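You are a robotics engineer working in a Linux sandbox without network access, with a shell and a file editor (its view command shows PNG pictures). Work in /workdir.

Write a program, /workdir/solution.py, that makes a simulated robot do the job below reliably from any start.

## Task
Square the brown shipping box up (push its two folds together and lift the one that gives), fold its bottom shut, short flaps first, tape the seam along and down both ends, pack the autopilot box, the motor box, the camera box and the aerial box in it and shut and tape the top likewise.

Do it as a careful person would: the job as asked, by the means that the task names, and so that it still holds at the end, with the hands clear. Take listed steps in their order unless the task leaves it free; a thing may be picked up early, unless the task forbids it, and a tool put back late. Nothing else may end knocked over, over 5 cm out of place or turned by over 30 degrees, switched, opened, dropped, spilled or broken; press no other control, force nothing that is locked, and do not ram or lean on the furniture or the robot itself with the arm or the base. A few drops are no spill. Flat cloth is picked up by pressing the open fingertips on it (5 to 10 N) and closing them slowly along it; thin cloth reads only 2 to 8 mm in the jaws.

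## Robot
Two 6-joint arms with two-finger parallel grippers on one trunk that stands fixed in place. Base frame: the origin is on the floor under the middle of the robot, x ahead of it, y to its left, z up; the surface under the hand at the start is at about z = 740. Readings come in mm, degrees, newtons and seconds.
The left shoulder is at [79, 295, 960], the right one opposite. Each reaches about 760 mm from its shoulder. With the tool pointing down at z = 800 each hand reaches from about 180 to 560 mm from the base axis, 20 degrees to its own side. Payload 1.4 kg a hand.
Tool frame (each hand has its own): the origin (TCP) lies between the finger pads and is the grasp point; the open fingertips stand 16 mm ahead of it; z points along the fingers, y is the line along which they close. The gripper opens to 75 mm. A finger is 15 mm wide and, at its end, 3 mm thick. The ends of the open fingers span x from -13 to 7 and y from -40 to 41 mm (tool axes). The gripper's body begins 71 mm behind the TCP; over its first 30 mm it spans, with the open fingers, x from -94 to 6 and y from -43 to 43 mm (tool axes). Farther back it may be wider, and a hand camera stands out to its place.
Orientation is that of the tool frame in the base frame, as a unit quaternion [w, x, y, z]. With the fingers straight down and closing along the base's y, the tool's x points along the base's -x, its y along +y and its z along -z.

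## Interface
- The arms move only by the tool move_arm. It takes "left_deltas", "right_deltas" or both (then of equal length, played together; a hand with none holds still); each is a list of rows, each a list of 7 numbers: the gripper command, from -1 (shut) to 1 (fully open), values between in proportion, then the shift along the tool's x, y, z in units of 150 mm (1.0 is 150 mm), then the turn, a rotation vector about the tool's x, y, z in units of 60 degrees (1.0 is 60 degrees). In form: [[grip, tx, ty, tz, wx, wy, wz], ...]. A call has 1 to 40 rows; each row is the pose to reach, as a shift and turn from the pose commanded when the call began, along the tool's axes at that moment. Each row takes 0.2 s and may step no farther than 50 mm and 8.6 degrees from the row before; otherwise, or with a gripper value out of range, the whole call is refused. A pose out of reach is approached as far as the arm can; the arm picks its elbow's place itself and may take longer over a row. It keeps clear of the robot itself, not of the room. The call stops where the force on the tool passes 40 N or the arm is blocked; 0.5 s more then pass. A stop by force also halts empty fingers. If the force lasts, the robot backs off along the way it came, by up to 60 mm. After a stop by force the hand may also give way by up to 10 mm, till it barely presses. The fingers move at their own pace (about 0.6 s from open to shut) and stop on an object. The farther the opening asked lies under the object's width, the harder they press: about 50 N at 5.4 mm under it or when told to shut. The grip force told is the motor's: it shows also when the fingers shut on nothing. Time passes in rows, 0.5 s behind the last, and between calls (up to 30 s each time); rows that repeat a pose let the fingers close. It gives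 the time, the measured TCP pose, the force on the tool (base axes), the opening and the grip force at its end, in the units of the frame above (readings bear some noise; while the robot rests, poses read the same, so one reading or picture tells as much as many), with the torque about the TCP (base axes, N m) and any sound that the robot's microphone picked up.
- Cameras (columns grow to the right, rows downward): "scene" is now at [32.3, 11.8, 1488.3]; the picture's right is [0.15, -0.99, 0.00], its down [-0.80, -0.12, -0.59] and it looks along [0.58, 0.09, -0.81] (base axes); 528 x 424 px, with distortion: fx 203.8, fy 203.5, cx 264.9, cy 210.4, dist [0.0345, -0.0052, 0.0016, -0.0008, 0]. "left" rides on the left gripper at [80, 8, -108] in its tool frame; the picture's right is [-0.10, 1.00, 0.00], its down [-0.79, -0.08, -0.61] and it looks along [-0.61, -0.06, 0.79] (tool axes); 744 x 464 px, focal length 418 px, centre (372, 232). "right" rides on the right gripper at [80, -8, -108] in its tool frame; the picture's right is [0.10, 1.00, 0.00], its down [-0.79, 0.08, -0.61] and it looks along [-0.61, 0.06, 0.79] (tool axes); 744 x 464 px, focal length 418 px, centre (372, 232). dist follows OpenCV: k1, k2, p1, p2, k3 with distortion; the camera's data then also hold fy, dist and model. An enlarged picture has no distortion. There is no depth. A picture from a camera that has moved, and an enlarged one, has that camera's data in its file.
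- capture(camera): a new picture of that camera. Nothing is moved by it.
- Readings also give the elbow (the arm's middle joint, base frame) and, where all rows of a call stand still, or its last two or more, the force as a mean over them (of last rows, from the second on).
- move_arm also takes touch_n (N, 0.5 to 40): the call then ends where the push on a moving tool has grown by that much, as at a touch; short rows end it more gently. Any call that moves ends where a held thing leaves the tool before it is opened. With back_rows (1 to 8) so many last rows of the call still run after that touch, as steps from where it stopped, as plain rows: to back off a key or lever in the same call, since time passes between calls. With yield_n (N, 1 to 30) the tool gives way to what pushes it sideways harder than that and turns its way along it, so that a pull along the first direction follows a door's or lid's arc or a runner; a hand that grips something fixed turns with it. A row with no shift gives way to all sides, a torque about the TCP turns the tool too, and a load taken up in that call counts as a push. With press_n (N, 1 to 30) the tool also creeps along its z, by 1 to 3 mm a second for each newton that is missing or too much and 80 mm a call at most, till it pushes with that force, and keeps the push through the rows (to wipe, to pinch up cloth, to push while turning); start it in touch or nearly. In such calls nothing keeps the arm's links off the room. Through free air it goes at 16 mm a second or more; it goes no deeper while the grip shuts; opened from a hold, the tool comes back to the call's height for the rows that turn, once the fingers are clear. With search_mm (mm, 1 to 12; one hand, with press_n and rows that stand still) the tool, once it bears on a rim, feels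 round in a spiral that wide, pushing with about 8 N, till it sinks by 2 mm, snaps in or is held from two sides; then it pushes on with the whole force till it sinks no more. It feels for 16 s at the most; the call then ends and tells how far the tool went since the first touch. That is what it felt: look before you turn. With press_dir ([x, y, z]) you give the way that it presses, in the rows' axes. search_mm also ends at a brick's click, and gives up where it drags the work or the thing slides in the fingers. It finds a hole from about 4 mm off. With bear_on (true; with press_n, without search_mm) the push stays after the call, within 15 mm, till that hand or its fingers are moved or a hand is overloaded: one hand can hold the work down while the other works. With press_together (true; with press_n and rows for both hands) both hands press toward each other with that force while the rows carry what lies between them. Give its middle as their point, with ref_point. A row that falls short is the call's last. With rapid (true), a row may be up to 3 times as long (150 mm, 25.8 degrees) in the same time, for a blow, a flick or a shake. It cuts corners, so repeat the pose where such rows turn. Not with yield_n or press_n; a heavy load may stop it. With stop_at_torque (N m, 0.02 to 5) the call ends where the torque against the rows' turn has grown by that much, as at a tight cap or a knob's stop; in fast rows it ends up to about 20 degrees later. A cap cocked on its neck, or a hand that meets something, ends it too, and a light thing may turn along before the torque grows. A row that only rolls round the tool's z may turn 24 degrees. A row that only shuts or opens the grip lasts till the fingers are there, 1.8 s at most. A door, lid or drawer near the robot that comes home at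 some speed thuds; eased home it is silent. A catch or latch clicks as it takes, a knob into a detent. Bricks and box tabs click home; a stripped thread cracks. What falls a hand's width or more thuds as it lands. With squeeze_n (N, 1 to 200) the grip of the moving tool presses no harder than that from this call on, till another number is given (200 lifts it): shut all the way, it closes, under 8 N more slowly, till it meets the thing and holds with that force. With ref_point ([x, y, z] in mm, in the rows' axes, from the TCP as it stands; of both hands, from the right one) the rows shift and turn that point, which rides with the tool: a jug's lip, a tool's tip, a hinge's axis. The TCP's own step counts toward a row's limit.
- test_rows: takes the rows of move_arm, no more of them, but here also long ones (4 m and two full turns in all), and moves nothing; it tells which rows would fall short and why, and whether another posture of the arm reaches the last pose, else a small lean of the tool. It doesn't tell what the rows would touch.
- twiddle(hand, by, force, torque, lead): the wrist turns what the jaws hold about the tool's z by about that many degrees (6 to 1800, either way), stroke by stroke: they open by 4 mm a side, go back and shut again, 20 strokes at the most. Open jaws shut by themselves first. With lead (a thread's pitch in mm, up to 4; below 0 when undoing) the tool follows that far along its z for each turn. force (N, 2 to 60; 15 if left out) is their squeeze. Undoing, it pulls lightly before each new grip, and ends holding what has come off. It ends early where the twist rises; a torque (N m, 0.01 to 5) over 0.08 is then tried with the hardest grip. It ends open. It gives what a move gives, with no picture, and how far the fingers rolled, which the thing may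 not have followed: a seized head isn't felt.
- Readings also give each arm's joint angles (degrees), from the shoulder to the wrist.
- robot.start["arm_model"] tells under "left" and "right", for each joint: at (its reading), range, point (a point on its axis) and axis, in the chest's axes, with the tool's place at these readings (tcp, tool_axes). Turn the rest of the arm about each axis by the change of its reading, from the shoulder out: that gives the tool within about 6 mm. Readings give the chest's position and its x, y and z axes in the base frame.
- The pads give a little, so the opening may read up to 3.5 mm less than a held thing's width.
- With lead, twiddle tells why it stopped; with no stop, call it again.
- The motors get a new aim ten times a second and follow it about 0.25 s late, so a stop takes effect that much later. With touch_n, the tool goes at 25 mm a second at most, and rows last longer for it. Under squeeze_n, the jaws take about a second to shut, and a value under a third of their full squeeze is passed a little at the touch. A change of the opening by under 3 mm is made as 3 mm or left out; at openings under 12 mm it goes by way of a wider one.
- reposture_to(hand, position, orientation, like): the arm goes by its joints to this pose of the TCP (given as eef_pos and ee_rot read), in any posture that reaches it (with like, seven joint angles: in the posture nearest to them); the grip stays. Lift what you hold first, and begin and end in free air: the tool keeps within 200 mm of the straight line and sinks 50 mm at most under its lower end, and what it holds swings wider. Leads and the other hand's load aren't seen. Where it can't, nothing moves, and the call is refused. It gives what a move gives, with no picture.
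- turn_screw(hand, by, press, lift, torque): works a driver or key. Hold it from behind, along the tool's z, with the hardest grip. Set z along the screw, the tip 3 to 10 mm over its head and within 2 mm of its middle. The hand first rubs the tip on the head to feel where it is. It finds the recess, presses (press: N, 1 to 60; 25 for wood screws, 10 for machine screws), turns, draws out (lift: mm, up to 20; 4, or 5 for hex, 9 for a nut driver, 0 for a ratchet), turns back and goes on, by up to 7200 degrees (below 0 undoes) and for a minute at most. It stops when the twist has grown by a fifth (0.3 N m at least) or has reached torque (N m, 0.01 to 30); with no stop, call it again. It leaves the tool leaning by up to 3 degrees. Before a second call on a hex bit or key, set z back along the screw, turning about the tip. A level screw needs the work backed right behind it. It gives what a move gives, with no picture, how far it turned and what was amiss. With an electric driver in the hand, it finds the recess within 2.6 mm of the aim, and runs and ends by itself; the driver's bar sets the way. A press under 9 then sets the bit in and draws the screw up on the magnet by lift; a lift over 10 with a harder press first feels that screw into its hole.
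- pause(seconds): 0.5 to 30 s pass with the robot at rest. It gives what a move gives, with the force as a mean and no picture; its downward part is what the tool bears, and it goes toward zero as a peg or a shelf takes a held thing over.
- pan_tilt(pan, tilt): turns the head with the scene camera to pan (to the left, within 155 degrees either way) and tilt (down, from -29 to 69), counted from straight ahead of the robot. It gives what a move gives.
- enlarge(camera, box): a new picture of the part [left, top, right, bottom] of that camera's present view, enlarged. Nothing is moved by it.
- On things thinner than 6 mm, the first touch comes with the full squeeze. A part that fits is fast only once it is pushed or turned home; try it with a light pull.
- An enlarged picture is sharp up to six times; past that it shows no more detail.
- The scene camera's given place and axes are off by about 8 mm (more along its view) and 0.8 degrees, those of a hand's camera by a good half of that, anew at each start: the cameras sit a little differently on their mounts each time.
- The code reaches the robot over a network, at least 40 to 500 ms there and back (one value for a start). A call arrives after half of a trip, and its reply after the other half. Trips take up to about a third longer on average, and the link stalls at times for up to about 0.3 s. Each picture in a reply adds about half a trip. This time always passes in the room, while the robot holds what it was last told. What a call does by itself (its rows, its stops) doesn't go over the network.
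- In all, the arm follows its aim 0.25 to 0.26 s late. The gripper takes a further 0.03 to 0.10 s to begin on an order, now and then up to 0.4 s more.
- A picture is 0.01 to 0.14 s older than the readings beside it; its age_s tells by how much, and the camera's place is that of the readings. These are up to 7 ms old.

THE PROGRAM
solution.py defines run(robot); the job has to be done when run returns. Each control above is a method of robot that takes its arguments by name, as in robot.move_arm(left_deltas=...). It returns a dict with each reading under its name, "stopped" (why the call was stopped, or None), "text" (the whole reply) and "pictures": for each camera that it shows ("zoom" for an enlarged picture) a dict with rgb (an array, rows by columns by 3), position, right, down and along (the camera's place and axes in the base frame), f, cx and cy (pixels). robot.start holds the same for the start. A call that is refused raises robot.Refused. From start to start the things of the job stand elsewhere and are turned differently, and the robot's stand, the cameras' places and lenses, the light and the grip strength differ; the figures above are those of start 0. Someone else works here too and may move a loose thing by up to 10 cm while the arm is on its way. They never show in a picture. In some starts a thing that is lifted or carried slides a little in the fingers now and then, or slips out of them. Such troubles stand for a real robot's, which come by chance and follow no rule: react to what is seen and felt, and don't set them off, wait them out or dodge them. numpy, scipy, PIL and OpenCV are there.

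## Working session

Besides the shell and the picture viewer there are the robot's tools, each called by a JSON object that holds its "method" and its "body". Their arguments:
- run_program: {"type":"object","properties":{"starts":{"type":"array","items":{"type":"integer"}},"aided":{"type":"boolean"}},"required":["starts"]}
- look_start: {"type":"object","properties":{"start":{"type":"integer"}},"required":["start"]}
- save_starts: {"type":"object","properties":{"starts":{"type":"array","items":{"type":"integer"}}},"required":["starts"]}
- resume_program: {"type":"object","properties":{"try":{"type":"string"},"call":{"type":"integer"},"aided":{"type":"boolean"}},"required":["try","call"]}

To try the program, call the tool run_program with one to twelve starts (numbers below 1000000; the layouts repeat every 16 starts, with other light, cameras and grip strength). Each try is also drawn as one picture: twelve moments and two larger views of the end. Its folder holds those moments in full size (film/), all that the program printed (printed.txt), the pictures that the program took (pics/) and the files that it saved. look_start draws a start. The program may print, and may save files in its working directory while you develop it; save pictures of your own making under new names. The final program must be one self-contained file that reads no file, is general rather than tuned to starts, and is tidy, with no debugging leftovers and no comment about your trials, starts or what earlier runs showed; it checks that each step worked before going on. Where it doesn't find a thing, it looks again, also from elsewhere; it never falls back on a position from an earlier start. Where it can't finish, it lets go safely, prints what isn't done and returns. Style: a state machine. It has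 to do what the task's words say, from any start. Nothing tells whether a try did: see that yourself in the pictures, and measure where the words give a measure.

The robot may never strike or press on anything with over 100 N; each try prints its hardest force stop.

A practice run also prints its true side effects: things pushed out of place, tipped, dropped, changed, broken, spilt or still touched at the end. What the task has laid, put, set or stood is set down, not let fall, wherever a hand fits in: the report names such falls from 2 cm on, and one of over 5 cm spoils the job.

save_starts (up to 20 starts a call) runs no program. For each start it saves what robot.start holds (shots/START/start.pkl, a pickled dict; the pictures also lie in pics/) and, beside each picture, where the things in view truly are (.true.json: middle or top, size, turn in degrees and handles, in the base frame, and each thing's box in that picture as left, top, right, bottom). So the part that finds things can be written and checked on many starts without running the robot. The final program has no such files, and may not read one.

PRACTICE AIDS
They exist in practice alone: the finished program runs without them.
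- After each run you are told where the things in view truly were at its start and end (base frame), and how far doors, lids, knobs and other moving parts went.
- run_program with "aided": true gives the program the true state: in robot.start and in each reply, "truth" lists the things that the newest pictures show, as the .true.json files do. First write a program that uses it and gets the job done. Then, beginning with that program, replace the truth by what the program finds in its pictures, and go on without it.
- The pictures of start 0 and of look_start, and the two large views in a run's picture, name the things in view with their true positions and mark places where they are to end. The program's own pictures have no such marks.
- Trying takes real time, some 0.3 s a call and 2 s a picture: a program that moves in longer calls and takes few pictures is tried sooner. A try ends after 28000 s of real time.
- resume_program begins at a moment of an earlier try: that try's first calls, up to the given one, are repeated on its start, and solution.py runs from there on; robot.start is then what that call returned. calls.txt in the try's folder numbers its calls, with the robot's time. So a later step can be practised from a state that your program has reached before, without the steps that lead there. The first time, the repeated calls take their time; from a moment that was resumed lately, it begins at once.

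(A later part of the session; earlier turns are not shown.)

```bash
cd /workdir && wc -l src/* && cat dev/build.sh && cat src/c_job.py
```

```text
  505 src/a_arm.py
  282 src/b_eye.py
  538 src/c_job.py
  547 src/d_job.py
   82 src/e_main.py
 1954 total
#!/bin/bash
# build.sh final | build.sh "{'stand':0}" [TRY:CALL[:STATE] ...]
cd /workdir
cat src/*.py > solution.py
if [ "$1" != final ]; then
  echo "STOP_AT = ${1:-{\}}" >> solution.py; shift
  echo "RESUME = []" >> solution.py
  for a in "$@"; do IFS=: read t c s <<< "$a"; l=($(grep "^$c " runs/$t/state.txt | tail -1)); [ -z "${l[2]}" ] && echo NO STATE $a
    echo "RESUME += [('${l[0]}', '${s:-${l[1]}}', '${l[2]}')]" >> solution.py; done
  cat dev/z_dev.py >> solution.py
fi
python3 -m py_compile solution.py


# ---------------------------------------------------------------- the job

HEAD = -12, 57
WORKSPACE = corners((200, 760), (-760, 480), (TABLE,))
PARKED = {LEFT: vec(-62, -10, 110, 70, 90, 0), RIGHT: vec(-85, -10, 110, 70, 90, 0)}
ASIDE = {LEFT: vec(-25, -8, 104, 66, 90, 0), RIGHT: vec(-25, -8, 104, 66, 90, 0)}
# Where the fingertips are shown to the scene camera (x, y, z), and how (heading, tilt, roll).
SHOWN = ((420, 110, 970, -90, 40, -90), (420, 200, 830, -90, 40, -90), (330, 400, 900, -30, 60, -90),
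         (510, 110, 830, -60, 60, -90), (330, 110, 900, -60, 75, -90), (420, 300, 970, -30, 90, 0),
         (330, 110, 970, -90, 60, 0), (510, 110, 900, -90, 60, 0))
PLATE = Block(Place(0, 0, 0), [corners((0, 172), (-400, 400), (TABLE, 857))])
STANDING = Place(418, -25, -90)
SURE, LIKELY = 0.7, 0.58
GENTLE, FIRM, PINNING = 16, 200, 7.0
GUN_REST = Place(460, -480, 55).moved(*-HANDLE[:2])
# The jaws in the axes of the gun: as it is taken for taping, as it then hangs in them, and as it can be carried.
TAKEN, HUNG = lean(0, 12) @ rz(180), lean(0, 17) @ rz(180)
CARRYING = lean(0, 25), lean(0, 31), lean(0, 37), TAKEN
# The roller's push, how far the upright gun gives way to it, and the length of tape that one rip unwinds.
ROLLING, GIVE, RIP = 8.5, 10.0, 18.6
RIM = {'bottom': WALL + FLAP, 'top': WALL + CARD}
# Where each small box goes (along and across the big one), how the tool tilts and leans, and where along it it is held.
PACKING = {'autopilot': (-54, 40, -10, 17, 33), 'motor': (-20, -42, -1, -16, 13),
           'camera': (64, -44, 22, -17, -20), 'aerial': (58, 46, 19, 15, -20)}


def crease(angle):
    """The moment (N mm) that holds a short flap at an angle."""
    return np.interp(angle, [0, 22, 60, 95, 160], [50, 140, 210, 220, 240])


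class Stretch:
    """A way of the roller over a face of the box, counted from the middle of its top, and the gun's pitch along it."""

    def __init__(self, start, ahead, inward, length, pitches, force=ROLLING, beside=(-8, 8, -16, 16, -24, 24)):
        self.start, self.ahead, self.inward = vec(*start), vec(*ahead), vec(*inward)
        self.length, self.pitches, self.force, self.beside = length, pitches, force, beside

    def spot(self, along, off=0.0):
        pitch = np.interp(along, (self.length / 2, self.length), self.pitches)
        return self.start + along * self.ahead - off * self.inward, pitch


BRINK = Stretch((85, -55, 12), (-1, 0, 0), -UP, 10, (85, 85))
FAR_WALL = Stretch((125.5, 0, -46), UP, (-1, 0, 0), 38, (85, 85), beside=(8, 16, -8, 24, -16, 32, -24, 40))
SEAM = Stretch((103, 0, 12), (-1, -0.05, 0), -UP, 215, (85, 30))
NEAR_WALL = Stretch((-116, -12, -13), -UP, (1, 0, 0), 33, (32, 36), force=7.0)


class Grasp:
    """How the jaws sit on a small box, in that box's axes."""

    def __init__(self, item, turn, tilt, side=0.0, along=0.0):
        self.R = lean(turn, tilt, side)
        self.width = item.form[1]
        self.point = rz(turn) @ (along, 0, max(item.form[2] - 10.0, 22.0))
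        self.wide = gap(self.width + 32)

    def aim(self, place, grip):
        return Aim(place.at(*self.point), place.R @ self.R, grip)

    def holds(self, hand):
        return self.width - 10 < hand.width < self.width + 5

    def bulk(self, item):
        radius = item.form[2] / 2
        spots = corners(*((radius - size / 2, size / 2 - radius) for size in item.form[:2]), (radius,))
        return np.c_[(spots - self.point) @ self.R, np.full(len(spots), radius + 3)]


class Job:
    """The state machine: each state does one step, checks it, and names the next state."""

    def __init__(self, robot):
        self.rig = Rig(robot)
        self.left, self.right = self.hands = self.rig.hands
        self.eye = Eye(robot, self.hands)
        self.box = Thing('shipping box', 'brown', tube, (2.0, FLAP), 360)
        self.gun = Thing('tape gun', 'orange', gun, (), 360)
        self.loose = [Thing(name, colour, cuboid, size, 90 if size[0] == size[1] else 180)
                      for name, (colour, size) in ITEMS.items()]
        self.end, self.stretch, self.whole = 'bottom', None, False
        self.roller = self.pin = None
        self.force = self.drift = self.steer = self.yielded = self.rolled = self.ripped_at = self.rips = 0
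        self.decoys = self.ground = self.station = self.packing = self.taping = self.gun_home = None
        self.held = self.grasp = self.gun_jaws = None

    # ------------------------------------------------------------ moving about and looking

    def blocks(self, *but):
        things = [t for t in [self.box, self.gun] + self.loose if t.place and t not in but and t is not self.held]
        return [thing.block() for thing in things]

    def travel(self, aims, *but):
        self.rig.travel(aims, self.blocks(*but))

    @staticmethod
    def choose(options, moves):
        """The first option whose moves (aims by hand) are well within reach, else the one that is most nearly so."""
        return max(options, key=lambda option: min(4, *(h.leeway(aim) for aims in moves(option) for h, aim in aims.items())))

    def withdraw(self, hands, postures):
        self.travel({h: h.posed(postures[h.side]) for h in hands})
        for h in hands:
            self.rig.resync(h)

    def stand_aside(self, *hands):
        self.withdraw(hands or self.hands, ASIDE)

    def park(self, *hands):
        self.withdraw(hands or self.hands, PARKED)

    def look_for(self, thing, points, margin):
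        """A picture in which the tape gun and other things whose colours would mislead are blanked out."""
        view = self.eye.look(points, margin)
        if self.gun.place and self.gun is not thing and self.gun is not self.held:
            view.hide(self.gun.solids(), 10)
        if self.decoys and thing in (self.box, self.gun):
            view.hide(self.decoys, 3)
        return view

    def glance(self, thing, loose=(), lead=-1.0, least=SURE):
        """Looks for a thing round its last place, and notes a place that suits it well, and better by `lead`."""
        last = thing.place
        view = self.look_for(thing, np.concatenate(thing.solids()), 115)
        fit = view.find(thing, [last], loose)
        if fit[0] < 0.8 or not fit[1].near(last, 20, 12):
            other = view.find(thing, self.seeds(thing, view), loose)
            fit = other if other[0] > fit[0] + 0.06 else fit
        found = fit[0] >= max(least, view.agreement(view.votes(thing.colour, view.scale(last.p)), thing.solids()) + lead)
        if found:
            self.note(thing, *fit[1:])
        return found

    @staticmethod
    def seeds(thing, view):
        """Places from which to fit a thing: on each patch of its colour, turned every way."""
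        middle = np.concatenate(thing.solids(Place(0, 0, 0))).mean(axis=0)
        spots = view.blobs(thing.colour, middle[2], 8000 if thing.colour == 'brown' else 150)[:3]
        return [Place(*spot[:2], yaw).moved(*-middle[:2]) for spot in spots for yaw in range(0, thing.period, 45)]

    @staticmethod
    def note(thing, place, form):
        last = thing.place or place
        if thing.shape is tube and form[1] == FLAP:
            if abs(wrap(place.yaw - last.yaw)) > 90:
                place, form = place.moved(0, 0, 180), (180 - form[0], FLAP)
            if form[0] > 135:
                place, form = place.moved(WIDTH * cos(form[0]), 0), (180 - form[0], FLAP)
        thing.misses *= place.near(last, 15, 360)
        thing.place, thing.form = Place(place.x, place.y, last.yaw + wrap(place.yaw - last.yaw, thing.period)), form

    def search(self, thing, view, loose=()):
        """Looks for a thing in a picture of the whole table, and then closely."""
        seeds = self.seeds(thing, view)
        for least, seed in product((SURE, LIKELY), seeds[::thing.period // 45]):
            near = [s for s in seeds if s.near(seed, 250 if thing is self.box else 120, 360)]
            self.note(thing, *view.find(thing, near, loose)[1:])
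            if self.glance(thing, loose, least=least):
                return True
        return False

    def locate(self, thing, loose=()):
        """Finds a thing anew: near its last place, else all over the table with the arms out of the way."""
        if not (thing.place and self.glance(thing, loose)):
            self.park()
            if not self.search(thing, self.look_for(thing, WORKSPACE, 0), loose):
                raise Trouble('the %s is not to be seen' % thing.name)
        return thing.place

    def find_box(self, loose=()):
        self.stand_aside()
        return self.locate(self.box, loose)

    def recognise(self, *outlines):
        """Gives the shipping box that of these outlines (shape, form) which suits it best, and finds its place."""
        self.stand_aside()
        view, fits = self.look_for(self.box, np.concatenate(self.box.solids()), 150), []
        for shape, form in outlines:
            box = Thing(self.box.name, 'brown', shape, form, 360 if shape is tube else 180)
            box.place = self.box.place
            seeds = [seed for seed in self.seeds(box, view) if abs(wrap(seed.yaw - box.place.yaw)) < 50]
            fits.append((view.find(box, seeds + [box.place]), box))
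        log('   outlines', [round(f[0][0], 2) for f in fits])
        fit, self.box = max(fits, key=lambda pair: pair[0][0] - (abs(wrap(pair[0][1].yaw - pair[1].place.yaw, 180)) > 45) / 5)
        self.note(self.box, *fit[1:])
        self.locate(self.box, (8, 0) if self.box.shape is tube else ())

    def approach(self, thing, aims):
        """Takes hands next to a thing, and makes sure that it has not been moved meanwhile."""
        self.travel(aims)
        was = thing.place
        if self.glance(thing, lead=0.1) and not thing.place.near(was, 18, 8):
            raise Moved('the %s has been moved' % thing.name)
        thing.place = was

    def sight(self, item):
        """Where a small box lies, going by the camera of the left hand over it as well."""
        agreement, place, _ = self.eye.from_hand(self.left).find(item, [item.place])
        item.misses += 1
        if agreement < 0.6 or not place.near(item.place, 24, 360):
            raise Moved('the %s box is no longer where it was' % item.name)
        return item.place.toward(place, 0.6 * place.near(item.place, 24, 14))

    def sight_held(self, item, grasp):
        """How far the small box in the left hand is off its aim, as the scene camera sees it."""
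        aim = self.left.aim
        solid = aim.p + (item.solids(Place(0, 0, 0))[0] - UP * TABLE - grasp.point) @ grasp.R @ aim.R.T
        middle = Place(*solid.mean(axis=0)[:2], 0)
        held = Thing(item.name, item.colour, lambda place: [solid + place.p - middle.p])
        agreement, place, _ = self.look_for(item, solid, 70).find(held, [middle])
        log('   held', round(agreement, 2), place.p - middle.p, DEV['truth'].get(item.name + ' box', {}).get('centre', 0) - solid.mean(axis=0))
        return (place.p - middle.p) * (agreement > 0.6 and place.near(middle, 35, 360))

    def on_table(self, place, length, width):
        """The share of a rectangle that lies on bare table, or on things that will have gone."""
        spots = corners(np.linspace(-length / 2, length / 2, 9), np.linspace(-width / 2, width / 2, 9), (0,))
        cells = np.int32((place.all(spots)[:, :2] + (0, 1000)) / 5)
        return self.ground[tuple(np.clip(cells, 0, np.array(self.ground.shape) - 1).T)].mean()

    # ------------------------------------------------------------ getting ready

    def calibrate(self):
        """Shows the fingertips to the scene camera, to learn the errors of its place and of the arms' joints."""
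        self.eye.turn(*HEAD)
        sightings = []
        unknown = [Block(Place(0, 0, 0), [corners((x, 900), (-900, 900), (TABLE, TABLE + z))]) for x, z in ((150, 62), (575, 230))]
        for x, y, z, heading, tilt, roll in SHOWN:
            self.rig.travel({h: point_aim(vec(x, y * h.side - 40, z), lean(heading * h.side, tilt) @ rz(roll * h.side))
                             for h in self.hands}, unknown)
            for h in self.hands:
                view = self.eye.look(h.point(), 130)
                pixel = view.fingertip(h)
                if pixel is not None:
                    sightings.append((view, h, h.q, pixel))
        self.eye.calibrate(sightings)
        return 'survey'

    def survey(self):
        """Finds every thing and the free table, and chooses where to work."""
        self.park()
        self.locate(self.gun)
        view = self.look_for(self.box, WORKSPACE, 0)
        for thing in [self.box] + self.loose:
            if not self.search(thing, view):
                self.locate(thing)
        self.tell_ends()
        self.gun_home = self.gun.place
        cells = grid(range(0, 1000, 5), range(-1000, 1000, 5), TABLE)
        ground = view.sample(view.any('beige'), cells) > 0.5
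        things = cv2.dilate(view.cover([s for t in [self.box] + self.loose for s in t.solids()]), np.ones((9, 9), np.uint8))
        self.ground = cv2.medianBlur((ground | (view.sample(things, cells) > 0.5)).astype(np.uint8), 5)
        self.decoys = view.patches(view.any('brown', 'orange') & ~view.hidden & (things == 0))
        x = max((458, 468, 448), key=lambda x: round(self.on_table(Place(x, -125, -90), 400, 284), 2))
        self.station = Place(x, -50, -90)
        self.taping = {'bottom': Place(min(x, 460), -50, -34), 'top': Place(min(x, 460), -115, -36)}
        self.packing = max(Place(390, 15, -90), Place(398, 22, -90), key=lambda place: self.on_table(place, 227, 157))
        return 'clear'

    def tell_ends(self):
        """The slots between the flat box's upper flaps lie nearer to its left fold, which tells its ends apart."""
        view = self.eye.look(self.box.solids()[0], 20)

        def darkness(place):
            light = view.sample(view.light, place.all(grid(range(15, 66), np.r_[-112:-65, 65:112], 7)))
            return np.mean(np.median(light, axis=0) - light.min(axis=0))

        self.box.place = max(self.box.place, self.box.place.moved(WIDTH, 0, 180), key=darkness)

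    # ------------------------------------------------------------ carrying the small boxes

    def lane(self):
        """The room that the shipping box and the hands round it will need."""
        steps = [self.box.place.moved(75, 0).toward(self.station.moved(75, 0), s).moved(-75, 0) for s in np.linspace(0, 1, 7)]
        work = Block(Place(0, 0, 0), [corners((150, 600), (-330, 150), (TABLE, TABLE + 250))])
        return [work] + [self.box.block(place) for place in steps]

    def packing_block(self):
        return Block(self.packing, [self.packing.all(corners((-124, 124), (-92, 92), (0, RIM['top'] + FLAP + 8)))])

    def fits(self, item, grasp, place, blocks):
        """Whether the left hand can come down on a small box at a place, and go up again."""
        down = grasp.aim(place, grasp.wide)
        aims = down, down.shifted(UP * 50)
        return (self.left.leeway(*aims) > 2.5 and (down.p + down.R @ LENS)[2] > TABLE + 34
                and all(np.all(self.left.room(aim, blocks + [PLATE])[1:] > 2) for aim in aims))

    def grasps(self, item, place, blocks):
        """The grasps that the left hand can take on a small box, the straightest first."""
        options = product(range(0, 360, item.period), (0, 15, -15, 30, 42, 50), (0, 8, -8, 16, -16))
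        for option in sorted(options, key=lambda o: abs(o[1]) / 5 + abs(o[2])):
            if self.fits(item, Grasp(item, *option), place, blocks):
                yield Grasp(item, *option)

    def packing_grasp(self, item, place, blocks):
        _, _, tilt, _, along = PACKING[item.name]
        grasps = [Grasp(item, turn, tilt, 0, along) for turn in range(0, 360, item.period)]
        return next((g for g in grasps if self.fits(item, g, place, blocks + [self.packing_block()])), None)

    def spots(self, item, keep_off):
        """Free places for a small box, with room for the fingers; first those from which it can be packed at once."""
        def outline(thing, place, finger_room):
            sizes = thing.form[0] + finger_room * 0.7, thing.form[1] + finger_room * 2
            return place.all(corners(*(np.linspace(-size / 2, size / 2, 6) for size in sizes), (1,)))

        others, second = [t for t in self.loose if t is not item], []
        blocks, margins = [t.block() for t in others], [Block(t.place, [outline(t, t.place, 33)]) for t in others]
        places = [Place(x, y, yaw) for x in range(280, 640, 10) for y in range(200, 420, 15) for yaw in (-90, 0)]
        for place in sorted(places, key=lambda p: p.x + abs(p.y - 265) / 2 + (p.yaw + 90) / 6):
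            bare, wide = outline(item, place, 0), outline(item, place, 33)
            if (all(block.distance(bare).min() > 20 for block in keep_off) and all(m.distance(bare).min() > 0 for m in margins)
                    and all(block.distance(wide).min() > 0 for block in blocks)
                    and self.on_table(place, item.form[0] + 36, item.form[1] + 36) == 1):
                if self.packing_grasp(item, place, blocks):
                    yield place
                else:
                    second.append(place)
        yield from (place for place in second[::5] if next(self.grasps(item, place, blocks + [self.packing_block()]), None))

    def shift(self, item, keep_off):
        """Carries a small box to a free place. Tells whether there was a way."""
        blocks, spots = self.blocks(item), self.spots(item, keep_off)
        grasps, places = list(islice(self.grasps(item, item.place, blocks), 3 * item.misses, 3 * item.misses + 6)), []
        for count in (6, 400):
            places += [spot.moved(0, 0, turn) for spot in islice(spots, count) for turn in range(0, 360, item.period)]
            for grasp, place in product(grasps, places):
                if self.fits(item, grasp, place, blocks):
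                    self.pick(item, grasp)
                    self.put(item, grasp, place)
                    return True
        return False

    def fetch(self, item):
        """Drags a small box under a fingertip to where it can be grasped. Tells whether there was a way."""
        h, rig, blocks, top = self.left, self.rig, self.blocks(item), item.form[2]

        def tip(place, share, z, press=0.0, pull=0.0):
            point = place.at(0, 0, top + z) + way * share - 6 * unit(way)
            return point_aim(point, lean(h.azimuth(point), tilt) @ rz(roll), SHUT, pull * unit(way) - UP * press)

        for length, turn in product((70, 110), (0, 25, -25, 50, -50, 90, -90, 135, -135, 180)):
            way = rz(h.azimuth(item.place.p) + turn) @ (-length, 0, 0)
            path = [Place(*(item.place.p + way * share)[:2], item.place.yaw) for share in (0.25, 0.5, 0.75, 1)]
            outlines = np.concatenate([item.solids(place)[0] for place in path])
            if (all(block.distance(outlines).min() > 6 for block in blocks) and self.on_table(path[-1], 110, 110) > 0.9
                    and next(self.grasps(item, path[-1], blocks), None)):
                for tilt, roll in product((10, 25, 40, 50, 58), (0, -90)):
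                    aims = [tip(item.place, share, z) for share in (0, 1) for z in (0, 40)]
                    if h.leeway(*aims) > 4 and all(np.all(h.room(aim, blocks) > 8) for aim in aims):
                        self.travel({h: aims[1]})
                        rig.settle(h, tries=1)
                        place = self.sight(item)
                        rig.do({h: tip(place, 0, 14)}, Leg({h: tip(place, 0, -4, 1.5)}, step=5))
                        level = h.point()[2] - TABLE - top
                        rig.do({h: tip(place, 0, level, 4)}, Leg({h: tip(place, 1, level, 4, 1.5)}, step=12),
                               Leg({h: tip(place, 1, level)}, rows=2), {h: tip(place, 1, 40)})
                        item.place, item.misses = path[-1], 0
                        return True
        return False

    def pick(self, item, grasp):
        h, rig = self.left, self.rig
        self.travel({h: grasp.aim(item.place, grasp.wide).shifted(UP * 50)})
        rig.settle(h, tries=1)
        down = grasp.aim(self.sight(item), grasp.wide)
        rig.do({h: down.shifted(UP * 36)}, Leg({h: down}, step=12))
        rig.settle(h, tries=2)
        if h.error()[2] < 9:
            rig.do(Leg({h: Aim(grip=SHUT)}, rows=6), squeeze_n=GENTLE)
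        if not grasp.holds(h):
            rig.do(Leg({h: Aim(grip=1.0)}, rows=3), {h: down.shifted(UP * 50, 1.0)}, squeeze_n=FIRM)
            raise Trouble('the %s box was missed' % item.name)
        self.held, self.grasp, item.misses = item, grasp, 0
        h.bear(1.2, bulk=grasp.bulk(item))
        rig.do(Leg({h: down.shifted(UP * 50, SHUT)}, step=20))

    def put(self, item, grasp, place):
        h, rig = self.left, self.rig
        down = grasp.aim(place, SHUT)
        self.travel({h: down.shifted(UP * 50)})
        rig.do(Leg({h: down.shifted(UP * 10)}, step=16), Leg({h: down.shifted(-UP * 2)}, step=6))
        h.bear()
        item.place, self.held = place, None
        rig.do(Leg({h: Aim(grip=gap(grasp.width + 24))}, rows=3), Leg({h: Aim(down.p + UP * 50)}, step=25), squeeze_n=FIRM)

    def clear(self):
        """Takes the small boxes that are in the way to the left of the table."""
        lane = self.lane()
        self.park(self.left)
        for item in self.loose:
            self.locate(item)
        in_way = [item for item in self.loose
                  if min(block.distance(item.solids()[0]).min() for block in lane) < 12
                  or not next(self.grasps(item, item.place, [self.packing_block()]), None)]
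        if not in_way:
            return 'drag'
        in_way.sort(key=lambda item: -item.place.y)
        if not (any(self.shift(item, lane) for item in in_way) or any(self.fetch(item) for item in in_way)):
            raise Trouble('the %s box cannot be moved out of the way' % in_way[0].name)
        return 'clear'

    # ------------------------------------------------------------ squaring the box up

    def drag(self):
        """Slides the flat box to the station under the fingertips, stroke by stroke."""
        place = self.find_box()
        if place.near(self.station, 11, 3):
            return 'square'
        start, goal = place.moved(75, 0), self.station.moved(75, 0)
        end = start.toward(goal, min(1.0, 48 / max(abs(wrap(goal.yaw - start.yaw)), 1)))
        holds = self.drag_holds(start, end)
        if not holds:
            end = Place(*start.toward(goal, 0.7).p[:2], start.yaw)
            holds = self.drag_holds(start, end, alone=True)
        if not holds:
            raise Trouble('the flat box is out of reach')

        def tips(share, height, press=0.0, pull=0.0):
            aims = {}
            for h, (spot, tilt) in holds.items():
                tip, way = start.toward(end, share).at(*spot, height), end.at(*spot, 0) - start.at(*spot, 0)
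                push = pull * way / max(np.linalg.norm(way), 12) - UP * press
                aims[h] = point_aim(tip, lean(h.azimuth(tip), tilt), SHUT, push)
            return aims

        self.approach(self.box, tips(0, 45))
        self.rig.do(tips(0, 22), Leg(tips(0, 7), step=5), Leg(tips(0, 7, 5), rows=3),
                    *(Leg(tips(share, 7, 5, 3), step=16) for share in (0.15, 0.4, 0.7, 1)), Leg(tips(1, 7, 5, 3), rows=2),
                    Leg(tips(1, 7, 5), rows=1), Leg(tips(1, 10), rows=2), tips(1, 50))
        self.box.place = end.moved(-75, 0)
        return 'drag'

    def drag_holds(self, start, end, alone=False):
        """Where on the flat box, and how tilted, the fingers are to press."""
        def holds(h, spots):
            for spot in spots:
                tips = [place.at(*spot, z) for place in (start, end) for z in (7, 50)]
                tilts = [t for t in (5, 15, 25, 35, 43) if h.leeway(*(point_aim(p, lean(h.azimuth(p), t)) for p in tips)) > 4]
                if tilts:
                    yield spot, tilts[0], vec(tips[0][1], tips[2][1])

        if alone:
            options = [{h: hold[:2]} for h in self.hands for hold in holds(h, [(0, 0), (40, 0), (-40, 0)])]
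            return min(options, key=lambda o: sum(tilt + abs(spot[0]) for spot, tilt in o.values()), default=None)
        spots = list(product((-140, -80, 0, 80, 140), (-90, 0, 90)))
        pairs = [(a, b) for a, b in product(holds(self.left, spots), holds(self.right, spots)) if min(a[2] - b[2]) > 150]
        best = min(pairs, key=lambda p: p[0][1] + p[1][1] + np.linalg.norm(np.add(p[0][0], p[1][0])) / 4, default=None)
        return best and {self.left: best[0][:2], self.right: best[1][:2]}

    def raising(self, place, shear, force, across_box=0.0):
        """The right fingertip's aim as it pushes the lying box's right wall up to an angle."""
        along, across = vec(cos(shear), 0, sin(shear)), vec(-sin(shear), 0, cos(shear))
        if shear <= 90:
            tip, push = WIDTH * along + (4, 0, -np.interp(shear, [10, 90], [4, 18])), vec(-force, 0, 0)
        else:
            tip, push = 130 * along - 4 * across, force * across
        R = place.R @ ry(np.interp(shear, [30, 100], [-3, 10])) @ rz(90) @ DOWN
        return point_aim(place.at(*tip + (113, across_box, 0)), R, SHUT, place.R @ push)

    def square(self):
        """Pushes the flat box's two folds together and lifts the right one, till its walls stand."""
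        left, right, rig = self.left, self.right, self.rig
        place = self.box.place.moved(0, -4)
        tool = {left: place.R @ ry(-33) @ rz(90) @ DOWN, right: place.R @ ry(-3) @ rz(90) @ DOWN}
        level = {left: 0.0, right: 0.0}

        def tip(h, u, z, push=(0, 0, 0)):
            return point_aim(place.at(u, 0, z + level[h]), tool[h], SHUT, place.R @ push)

        def squeeze(force, z):
            return Leg({left: tip(left, -113, 0, (0.7 * force, 0, -6 - 0.3 * force)),
                        right: tip(right, 263, z, (-force, 0, 0))}, step=12)

        def arc(shear, force):
            return Leg({left: tip(left, -113, 0, (0.7 * force, 0, -min(6, 2 + force) - 0.3 * force)),
                        right: self.raising(place, shear, force)}, step=15)

        self.approach(self.box, {left: tip(left, -127, 40), right: tip(right, 284, 40)})
        rig.do({left: tip(left, -127, 14), right: tip(right, 284, 14)})
        rig.settle(left, right)
        rig.do(Leg({left: tip(left, -127, -3, (0, 0, -6)), right: tip(right, 284, -3, (0, 0, -5))}, step=4))
        level.update({h: np.clip(h.point()[2] - TABLE, -10, 10) for h in self.hands})
        place = place.moved(place.local(left.point())[0] + 113, 0)
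        rig.do({right: tip(right, 296, 6)}, Leg({right: tip(right, 263, 4, (-2, 0, 0))}, step=8), squeeze(4, 3), squeeze(8, 2))
        flat = np.linalg.norm(left.point() - right.point())
        rig.do(squeeze(12, 16))
        for lift in (24, 28):
            rig.do(squeeze(26, lift), Leg(squeeze(26, lift + 3).aims, rows=2))
            rig.do(arc(14, 16), arc(22, 12), arc(35, 8))
            log('   span', flat - np.linalg.norm(left.point() - right.point()))
            if np.linalg.norm(left.point() - right.point()) < flat - 10:
                rig.do(arc(55, 5), arc(75, 3), arc(90, 2), arc(98, 2))
                rig.wait(3)
                rig.do(arc(75, 0), arc(55, 0), arc(35, 0))
                break
            rig.do(arc(20, 8), squeeze(8, 5))
        rig.do(Leg({h: h.aim.shifted(0) for h in self.hands}, rows=2),
               {left: tip(left, -140, 60), right: right.aim.shifted(place.R @ (30, 0, 20))})
        self.box.place, self.box.form = place.moved(0, 4), (45.0, FLAP)
        return 'check_square'

    def check_square(self):
        self.recognise(*((tube, (shear, FLAP)) for shear in (2.0, 25.0, 45.0, 70.0, 90.0)))
        shear = self.box.form[0]
        if shear < 14:
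            self.box.form = (2.0, FLAP)
            return 'drag'
        return 'overbend' if shear < 84 else 'stand'

    def overbend(self):
        """Pins the box by a flap and bends its walls far over, so that they spring back to square."""
        left, right, rig = self.left, self.right, self.rig
        place, shear = self.box.place, self.box.form[0]
        tool = lean(place.yaw + 75, 47) @ rz(78)

        def pin(v, z, force=0.0):
            return {left: point_aim(place.at(5, v, z), tool, SHUT, -UP * force)}

        def push(angle, force, step):
            return Leg({right: self.raising(place, angle, force, -25)}, step=step)

        self.approach(self.box, {**pin(-140, 50), right: push(shear, 0, 0).aims[right].shifted(place.R @ (28, 0, 0))})
        rig.do(pin(-105, 18))
        rig.settle(left, right)
        rig.do(Leg(pin(-105, -4, 2), step=5))
        level = left.point()[2] - TABLE
        rig.do(pin(-105, level, 9))
        for _ in range(2 if shear < 70 else 1):
            rig.do(*(push(angle, 2, 15) for angle in np.linspace(shear, 130, 5)), push(140, 6, 10))
            rig.wait(4)
            snap()
            rig.do(*(push(angle, 0, 22) for angle in (120, 100, 75)))
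            shear = 80
        rig.do(Leg(pin(-105, level + 3), rows=2), pin(-115, 24),
               {**pin(-150, 50), right: right.aim.shifted(place.R @ (25, 0, 15))})
        self.box.form = (88.0, FLAP)
        return 'check_square'
```

```bash
cd /workdir && cat src/e_main.py && cat src/b_eye.py
```

```text
    # ------------------------------------------------------------ running

    def relax(self):
        """Has both hands stop pushing, and stay where they are."""
        for h in self.hands:
            h.aim, h.bias = Aim(h.p, h.R, h.aim.grip), np.zeros(6)
        self.rig.go(Leg({h: h.aim for h in self.hands}, rows=3))
        for h in self.hands:
            self.rig.resync(h)

    def draw_back(self, h, *ways):
        """Shifts a hand by the first of these ways that it can go."""
        for way in ways:
            if h.leeway(h.aim.shifted(way / 2), h.aim.shifted(way)) > min(h.leeway(h.aim), 0.0):
                self.rig.go(Leg({h: h.aim.shifted(way)}, step=20))
                return

    def let_go(self):
        """Frees both hands gently, draws them back, and puts down what they hold."""
        self.pin = None
        self.relax()
        holder = self.held and (self.right if self.held is self.gun else self.left)
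        if holder and holder.width < 12:
            holder.bear()
            holder = self.held = None
        for h in self.hands:
            if h is holder:
                out = -30 * self.box.place.R @ self.stretch.inward if self.stretch else UP * 30
                self.draw_back(h, out, UP * 20)
            elif h.point()[2] < TABLE + 290 and h.point()[0] > 190:
                if h.width > 1.0 and h.aim.grip == SHUT:
                    self.rig.go(Leg({h: Aim(grip=gap(h.width + 22))}, rows=3), squeeze_n=FIRM)
                back = -50 * h.aim.R[:, 2]
                self.draw_back(h, back + UP * 15, back, UP * 50, back / 2)
        self.stretch = None
        if self.held is self.gun:
            self.stand_aside(self.left)
            self.leave_gun(self.gun.place)
        elif self.held:
            self.put(self.held, self.grasp, self.held.place)

    def run(self, state='calibrate'):
        visits, troubles, free = Counter(), 0, True
        while state and troubles < MOST_TROUBLES and visits[state, self.end] < MOST_VISITS:
            visits[state, self.end] += 1
            try:
                if not free:
                    self.let_go()
                    free = True
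                state = getattr(self, state)()
            except (Trouble, self.rig.robot.Refused) as trouble:
                print('%s: %s' % (state, trouble))
                state = AFTER_TROUBLE.get(state, state) if free else state
                free, troubles = False, troubles + 1
        if state:
            self.give_up(state)

    def give_up(self, state):
        steps = [step for step, (end, states) in enumerate(STEPS.values()) if state in states and end in (None, self.end)]
        print('not done: ' + ', '.join(list(STEPS)[min(steps, default=0):]))
        try:
            self.let_go()
            self.park()
        except (Trouble, self.rig.robot.Refused) as trouble:
            print('the hands are not clear: %s' % trouble)


MOST_TROUBLES, MOST_VISITS = 20, 16
AFTER_TROUBLE = {'square': 'check_square', 'overbend': 'check_square', 'stand': 'check_stand', 'long_flaps': 'swivel',
                 'hold': 'swivel', 'tape': 'ready_gun', 'tape_seam': 'ready_gun', 'tape_end': 'ready_gun',
                 'turn_over': 'check_over'}
SHUTTING = 'short_flaps', 'spread', 'ready_gun', 'swivel', 'long_flaps'
TAPING = 'hold', 'tape', 'tape_seam', 'tape_end', 'check_tape'
STEPS = {'square the box up': (None, ()), 'shut its bottom': ('bottom', ('stand', 'check_stand') + SHUTTING),
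         'tape its bottom': ('bottom', TAPING), 'pack the small boxes': (None, ('turn', 'turn_over', 'check_over', 'spread', 'pack')),
         'shut its top': ('top', SHUTTING), 'tape its top': ('top', TAPING),
         'put the tape gun back': (None, ('stow_gun', 'finish'))}


def run(robot):
    Job(robot).run()


# ---------------------------------------------------------------- the things of the job

LENGTH, WIDTH, WALL, FLAP, CARD = 220.0, 150.0, 101.0, 76.0, 3.5
ITEMS = {'autopilot': ('blue', (95, 54, 30)), 'motor': ('red', (53, 53, 40)),
         'camera': ('yellow', (65, 45, 35)), 'aerial': ('green', (85, 36, 30))}
ROLL, HANDLE, ROLLER = vec(37, 8, 0), vec(-45, -17, 0), vec(142, -51, 0)
GUN_MIDDLE = 29.0


def tube(place, shear, far):
    """The box on a long wall, whose middle is the place: its end walls raised by `shear`, its far flaps `far` long."""
    lower = corners((-LENGTH / 2, LENGTH / 2), (2 - WALL / 2 - FLAP, WALL / 2 + far - 2), (1,))
    return [place.all(np.r_[lower, lower + (WIDTH * cos(shear), 0, WIDTH * sin(shear) + CARD)])]


def carton(place, rim, short=0.0, right=0.0, left=0.0):
    """The box standing with its rim at this height, its short and its two long upper flaps turned in by these angles."""
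    u, v, flap = LENGTH / 2, WIDTH / 2, FLAP - 2
    solids = [corners((-u, u), (-v, v), (0, rim))]
    for s, long in ((1, left), (-1, right)):
        solids.append(np.r_[corners((s * u,), (4 - v, v - 4), (rim - CARD,)),
                            corners((s * (u - flap * sin(short)),), (4 - v, v - 4), (rim - CARD + flap * cos(short),))])
        solids.append(np.r_[corners((4 - u, u - 4), (s * v,), (rim,)),
                            corners((4 - u, u - 4), (s * (v - flap * sin(long)),), (rim + flap * cos(long),))])
    return [place.all(solid) for solid in solids]


def cuboid(place, length, width, height, lift=0.0):
    return [place.all(corners((-length / 2, length / 2), (-width / 2, width / 2), (lift, lift + height)))]


def gun(place):
    roll = [ROLL + (54.5 * cos(a), 54.5 * sin(a), z) for a in range(0, 360, 20) for z in (5, 53)]
    return [place.all(np.array(roll)), place.all(corners((-153, -23), (-28, -6), (4, 36)))]


class Thing:
    """A thing on the table: its outline is shape(place, *form), and it looks the same when turned by `period`.

    Its misses count the tries to take it from where it lies."""

    def __init__(self, name, colour, shape, form=(), period=180):
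        self.name, self.colour, self.shape, self.form, self.period = name, colour, shape, form, period
        self.place, self.misses = None, 0

    def solids(self, place=None):
        return self.shape(place or self.place, *self.form)

    def block(self, place=None):
        return Block(place or self.place, self.solids(place))

    def reform(self, index, value):
        self.form = self.form[:index] + (value,) + self.form[index + 1:]


# ---------------------------------------------------------------- pictures

def tints(rgb):
    """Redness, yellowness and lightness of each pixel, as logarithms."""
    logs = np.log(cv2.GaussianBlur(np.asarray(rgb, np.float32), (0, 0), 0.8) + 6)
    return np.dstack([logs[..., 0] - logs[..., 1], logs[..., 1] - logs[..., 2], logs.mean(axis=2)])


def table_tint(picture):
    """The commonest light colour where a picture looks at the middle of the table."""
    view = View(picture, 0)
    spots = np.int32(view.pixels(corners(range(330, 720, 14), range(-680, 400, 14), (TABLE,))))
    spots = spots[np.all((spots >= 0) & (spots < view.light.shape[::-1]), axis=1)]
    pixels = tints(picture['rgb'])[spots[:, 1], spots[:, 0]]
    pixels = pixels[(pixels[:, 2] > 4.2) & (pixels[:, 1] > 0.03)]
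    if not len(pixels):
        raise Trouble('the table is not to be seen')
    alike = np.linalg.norm(pixels[:, None, :2] - pixels[:, :2], axis=2) < 0.04
    return np.median(pixels[alike[alike.sum(axis=1).argmax()]], axis=0)


class View:
    """An undistorted picture with its camera's place, and its pixels sorted by colour."""

    def __init__(self, picture, table, shift=(0, 0, 0), twist=np.eye(3)):
        self.origin = vec(*picture['position']) + shift
        self.axes = twist @ np.column_stack([picture['right'], picture['down'], picture['along']])
        self.f, self.centre = picture['f'], vec(picture['cx'], picture['cy'])
        red, yellow, self.light = np.moveaxis(tints(picture['rgb']) - table, 2, 0)
        self.warmth, self.hidden = red + yellow, np.zeros(red.shape, bool)
        self.colour = {'blue': yellow < -0.45, 'green': (red < -0.35) & (yellow > -0.45),
                       'red': (red > 0.4) & (yellow < 0.2), 'yellow': (yellow > 0.55) & (red < 0.19),
                       'orange': (yellow > 0.38) & (red > 0.19), 'straw': (yellow > 0.28) & (red < yellow / 2),
                       'brown': (self.warmth > 0.14) & (red > 0.04) & (red < 0.4) & (yellow > 0.02) & (yellow < 0.38),
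                       'beige': (np.hypot(red, yellow) < 0.1) & (self.light > -0.7)}
        self.colour['dark'] = (self.light < -0.6) & (np.abs(self.warmth + 0.15) < 0.25)

    def pixels(self, points):
        seen = (points - self.origin) @ self.axes
        return self.centre + self.f * seen[..., :2] / np.maximum(seen[..., 2:], 20.0)

    def on_level(self, pixel, z):
        ray = self.axes @ np.r_[(pixel - self.centre) / self.f, 1]
        return self.origin + ray * (z - self.origin[2]) / ray[2]

    def scale(self, point):
        """Pixels to a millimetre at a point."""
        return self.f / max((point - self.origin) @ self.axes[:, 2], 20.0)

    def sample(self, image, points):
        where = self.pixels(points).astype(np.float32)
        return cv2.remap(image.astype(np.float32), where[..., 0], where[..., 1], cv2.INTER_LINEAR)

    def cover(self, solids):
        mask = np.zeros(self.light.shape, np.uint8)
        for solid in solids:
            cv2.fillConvexPoly(mask, cv2.convexHull(np.int32(self.pixels(solid) * 16)), 1, shift=4)
        return mask

    def hide_arms(self, hands):
        mask = self.hidden.astype(np.uint8)
        for h in hands:
            joints = forward(h.side, h.q + h.zero)[2][1:5] + h.offset
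            for a, b, radius in zip(joints, joints[1:], (62, 56, 45)):
                ends = [tuple(int(v) for v in self.pixels(p)) for p in (a, b)]
                cv2.line(mask, *ends, 1, int(2 * radius * max(self.scale(a), self.scale(b))))
        self.hidden = mask > 0

    def hide(self, solids, margin):
        size = 2 * int(margin * self.scale(solids[0][0])) + 1
        self.hidden = self.hidden | (cv2.dilate(self.cover(solids), np.ones((size, size), np.uint8)) > 0)

    def any(self, *colours):
        return np.any([self.colour[c] for c in colours], axis=0)

    def votes(self, colour, scale):
        """For each pixel, how far it speaks for (up to 1) or against (down to -1) a thing of this colour."""
        printed = ('blue', 'green', 'red', 'yellow')
        if colour == 'brown':
            votes = np.where(self.any('brown', 'orange'), 1.0, np.where(self.any('dark', *printed), 0.0, -1.0))
        elif colour == 'orange':
            votes = np.where(self.any('orange', 'red'), 1.0, np.where(self.any('dark'), 0.0, -1.0))
        else:
            own = cv2.morphologyEx(self.any(colour).astype(np.uint8), cv2.MORPH_OPEN, np.ones((2, 2)))
            near = cv2.distanceTransform(1 - own, cv2.DIST_L2, 3) < 20 * scale
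            label = near & ((self.warmth < -0.13) | self.any('straw') & (colour == 'yellow'))
            votes = np.where(self.any(colour), 1.0, np.where(label, 0.7, -0.3))
            votes = np.where(self.any('beige', *(c for c in printed if c != colour)), -1.0, votes)
            votes = np.where(self.any('dark'), 0.0, votes)
            votes = np.where(binary_fill_holes(votes > 0), np.maximum(votes, 0.7), votes)
        return (votes * ~self.hidden).astype(np.float32)

    def fit(self, votes, shape, guess, steps):
        """The numbers for which the outline of shape(*numbers) takes in the most votes, by a pattern search."""
        def score(numbers):
            mask = self.cover(shape(*numbers))
            return cv2.mean(votes, mask)[0] * cv2.countNonZero(mask)

        best = vec(*guess)
        top, moves = score(best), [move for move in np.diag(vec(*steps)) if move.any()]
        moves += [a + s * b for i, a in enumerate(moves) for b in moves[:i] for s in (1, -1)]
        for size in (1, 0.5, 0.25, 0.12, 0.06):
            for _ in range(15):
                before = top
                for trial in (s * size * move for move in moves for s in (1, -1)):
                    value = score(best + trial)
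                    if value > top:
                        best, top = best + trial, value
                if top == before:
                    break
        return best, top

    def agreement(self, votes, solids):
        """How well an outline suits the votes, from 0 to 1: full inside, empty just outside, and mostly in sight."""
        inside = self.cover(solids)
        rim = int(2 * max(3, 8 * self.scale(solids[0].mean(axis=0))) + 1)
        around = cv2.dilate(inside, np.ones((rim, rim), np.uint8)) > inside
        inner = (inside > 0) & ~(cv2.erode(inside, np.ones((rim, rim), np.uint8)) > 0)
        good = np.sum(votes[inner] > 0) + np.sum(votes[around] < 0)
        bad = np.sum(votes[inner] < -0.5) + np.sum(votes[around] > 0)
        return good / max(good + bad, 0.4 * (inner.sum() + around.sum()), 1)

    def find(self, thing, seeds, loose=()):
        """The best fit of a thing from these places, with steps `loose` for its form: (agreement, place, form)."""
        def shape(x, y, yaw, *form):
            return thing.shape(Place(x, y, yaw), *form)

        if not seeds:
            return 0.0, None, None
        votes = self.votes(thing.colour, self.scale(seeds[0].p))
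        steps = (14, 14, 8) + (loose or (0,) * len(thing.form))
        fits = [self.fit(votes, shape, (s.x, s.y, s.yaw, *thing.form), steps) for s in seeds]
        best = max(fits, key=lambda fit: fit[1])[0]
        return self.agreement(votes, shape(*best)), Place(*best[:3]), tuple(best[3:])

    def blobs(self, colour, z, least):
        """The middles, at height z, of the patches of a colour that are over `least` mm2, largest first."""
        mask = cv2.morphologyEx((self.colour[colour] & ~self.hidden).astype(np.uint8), cv2.MORPH_CLOSE, np.ones((3, 3)))
        _, _, stats, middles = cv2.connectedComponentsWithStats(mask)
        points = [self.on_level(m, z) for m in middles[1:]]
        found = [(area / self.scale(p) ** 2, p) for area, p in zip(stats[1:, cv2.CC_STAT_AREA], points)]
        found.sort(key=lambda blob: -blob[0])
        return [p for area, p in found if area > least and 130 < p[0] < 850 and abs(p[1]) < 850]

    def patches(self, mask):
        """The outlines of a mask's larger patches, as they would lie on the table."""
        outlines = cv2.findContours(mask.astype(np.uint8), cv2.RETR_EXTERNAL, cv2.CHAIN_APPROX_SIMPLE)[0]
        return [np.array([self.on_level(pixel, TABLE) for pixel in cv2.convexHull(outline)[:, 0]])
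                for outline in outlines if 25 < cv2.contourArea(outline) < 1500]

    def fingertip(self, hand):
        """The pixel where the shut fingers of a hand end, or None."""
        tip, along = hand.point(), hand.R[:, 2]
        guess, scale = self.pixels(tip), self.scale(tip)
        ahead = unit(self.pixels(tip + along) - guess)
        grey = ((self.light < -0.45) & (self.warmth < 0.0) & (self.warmth > -0.5)).astype(np.uint8)
        labels = cv2.connectedComponents(cv2.morphologyEx(grey, cv2.MORPH_OPEN, np.ones((2, 2))))[1]
        root = labels[self.cover([hand.p + corners((-40, 0), (-12, 12), (-70, -45)) @ hand.R.T]) > 0]
        if not root.any():
            return None
        spots = np.argwhere(labels == np.bincount(root[root > 0]).argmax())[:, ::-1] - 0.5
        spots = spots[np.linalg.norm(spots - guess, axis=1) < 62 * scale]
        if len(spots) < 50:
            return None
        reach = spots @ ahead
        end = spots[reach > reach.max() - 2.0 * scale]
        pointed = np.ptp(end @ (ahead[1], -ahead[0])) < 20 * scale and np.linalg.norm(end.mean(axis=0) - guess) < 48 * scale
        return end.mean(axis=0) + ahead * scale if pointed else None


USUAL_ERRORS = np.r_[5, 5, 6, 0.5, 0.5, 0.5, [0.6, 0.7, 0.7, 3, 2.3, 1.8, 2, 3, 2] * 2]


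class Eye:
    """Takes pictures, and corrects the scene camera's place by where it has seen the fingertips."""

    def __init__(self, robot, hands):
        self.robot, self.hands = robot, hands
        self.shift, self.twist, self.tints, self.whole = np.zeros(3), np.eye(3), {}, None

    def turn(self, pan, tilt):
        """Turns the head to where it stays, and learns how the table looks to the cameras."""
        self.robot.pan_tilt(pan=pan, tilt=tilt)
        pictures = {camera: self.robot.capture(camera=camera)['pictures'][camera] for camera in ('scene', 'left')}
        self.tints = self.tints or {camera: table_tint(picture) for camera, picture in pictures.items()}
        self.whole = View(pictures['scene'], self.tints['scene'])

    def look(self, points, margin):
        """An enlarged scene picture that holds these points."""
        spots = self.whole.pixels(np.atleast_2d(points))
        size = vec(*self.whole.light.shape[::-1])
        room = margin * self.whole.scale(np.atleast_2d(points).mean(axis=0))
        half = size * min(np.max((np.ptp(spots, axis=0) / 2 + room) / size), 0.5)
        middle = np.clip((spots.min(axis=0) + spots.max(axis=0)) / 2, half, size - half)
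        reply = self.robot.enlarge(camera='scene', box=[int(v) for v in np.r_[middle - half, middle + half]])
        view = View(reply['pictures']['zoom'], self.tints['scene'], self.shift, self.twist)
        view.hide_arms(self.hands)
        return view

    def from_hand(self, hand):
        picture = self.robot.capture(camera=hand.name)['pictures'][hand.name]
        twist, lens = hand.R @ hand.reading[1].T, vec(*picture['position'])
        return View(picture, self.tints[hand.name], hand.p + twist @ (lens - hand.reading[0]) - lens, twist)

    def calibrate(self, sightings):
        """Fits the errors of the camera's place and of the arms' joints to sightings (view, hand, joint angles, pixel).

        An arm's readings are taken to be nearly right where its tool points down, straight ahead of the shoulder."""
        def arm(x, hand):
            zero, rest = np.split(x[6:].reshape(2, 9)[self.hands.index(hand)], [6])
            ahead = vec(400, 300 * hand.side, 800)
            return zero, rest + ahead - forward(hand.side, inverse(hand.side, ahead, DOWN)[0] + zero)[0]

        def misses(x):
            twist, arms = Rot.from_rotvec(np.radians(x[3:6])).as_matrix(), {h: arm(x, h) for h in self.hands}
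            errors = []
            for view, hand, q, pixel in sightings:
                p, R = forward(hand.side, q + arms[hand][0])[:2]
                seen = (p + R @ (1, 2 * hand.side, 15) + arms[hand][1] - view.origin - x[:3]) @ twist @ view.axes
                errors.append((seen[:2] - (pixel - view.centre) * seen[2] / view.f) / 1.5)
            return np.r_[np.ravel([e / (1 + e @ e / 4) ** 0.3 for e in errors]), x / USUAL_ERRORS]

        x = least_squares(misses, np.zeros(24)).x
        self.shift, self.twist = x[:3], Rot.from_rotvec(np.radians(x[3:6])).as_matrix()
        for hand in self.hands:
            hand.adjust(*arm(x, hand))
```

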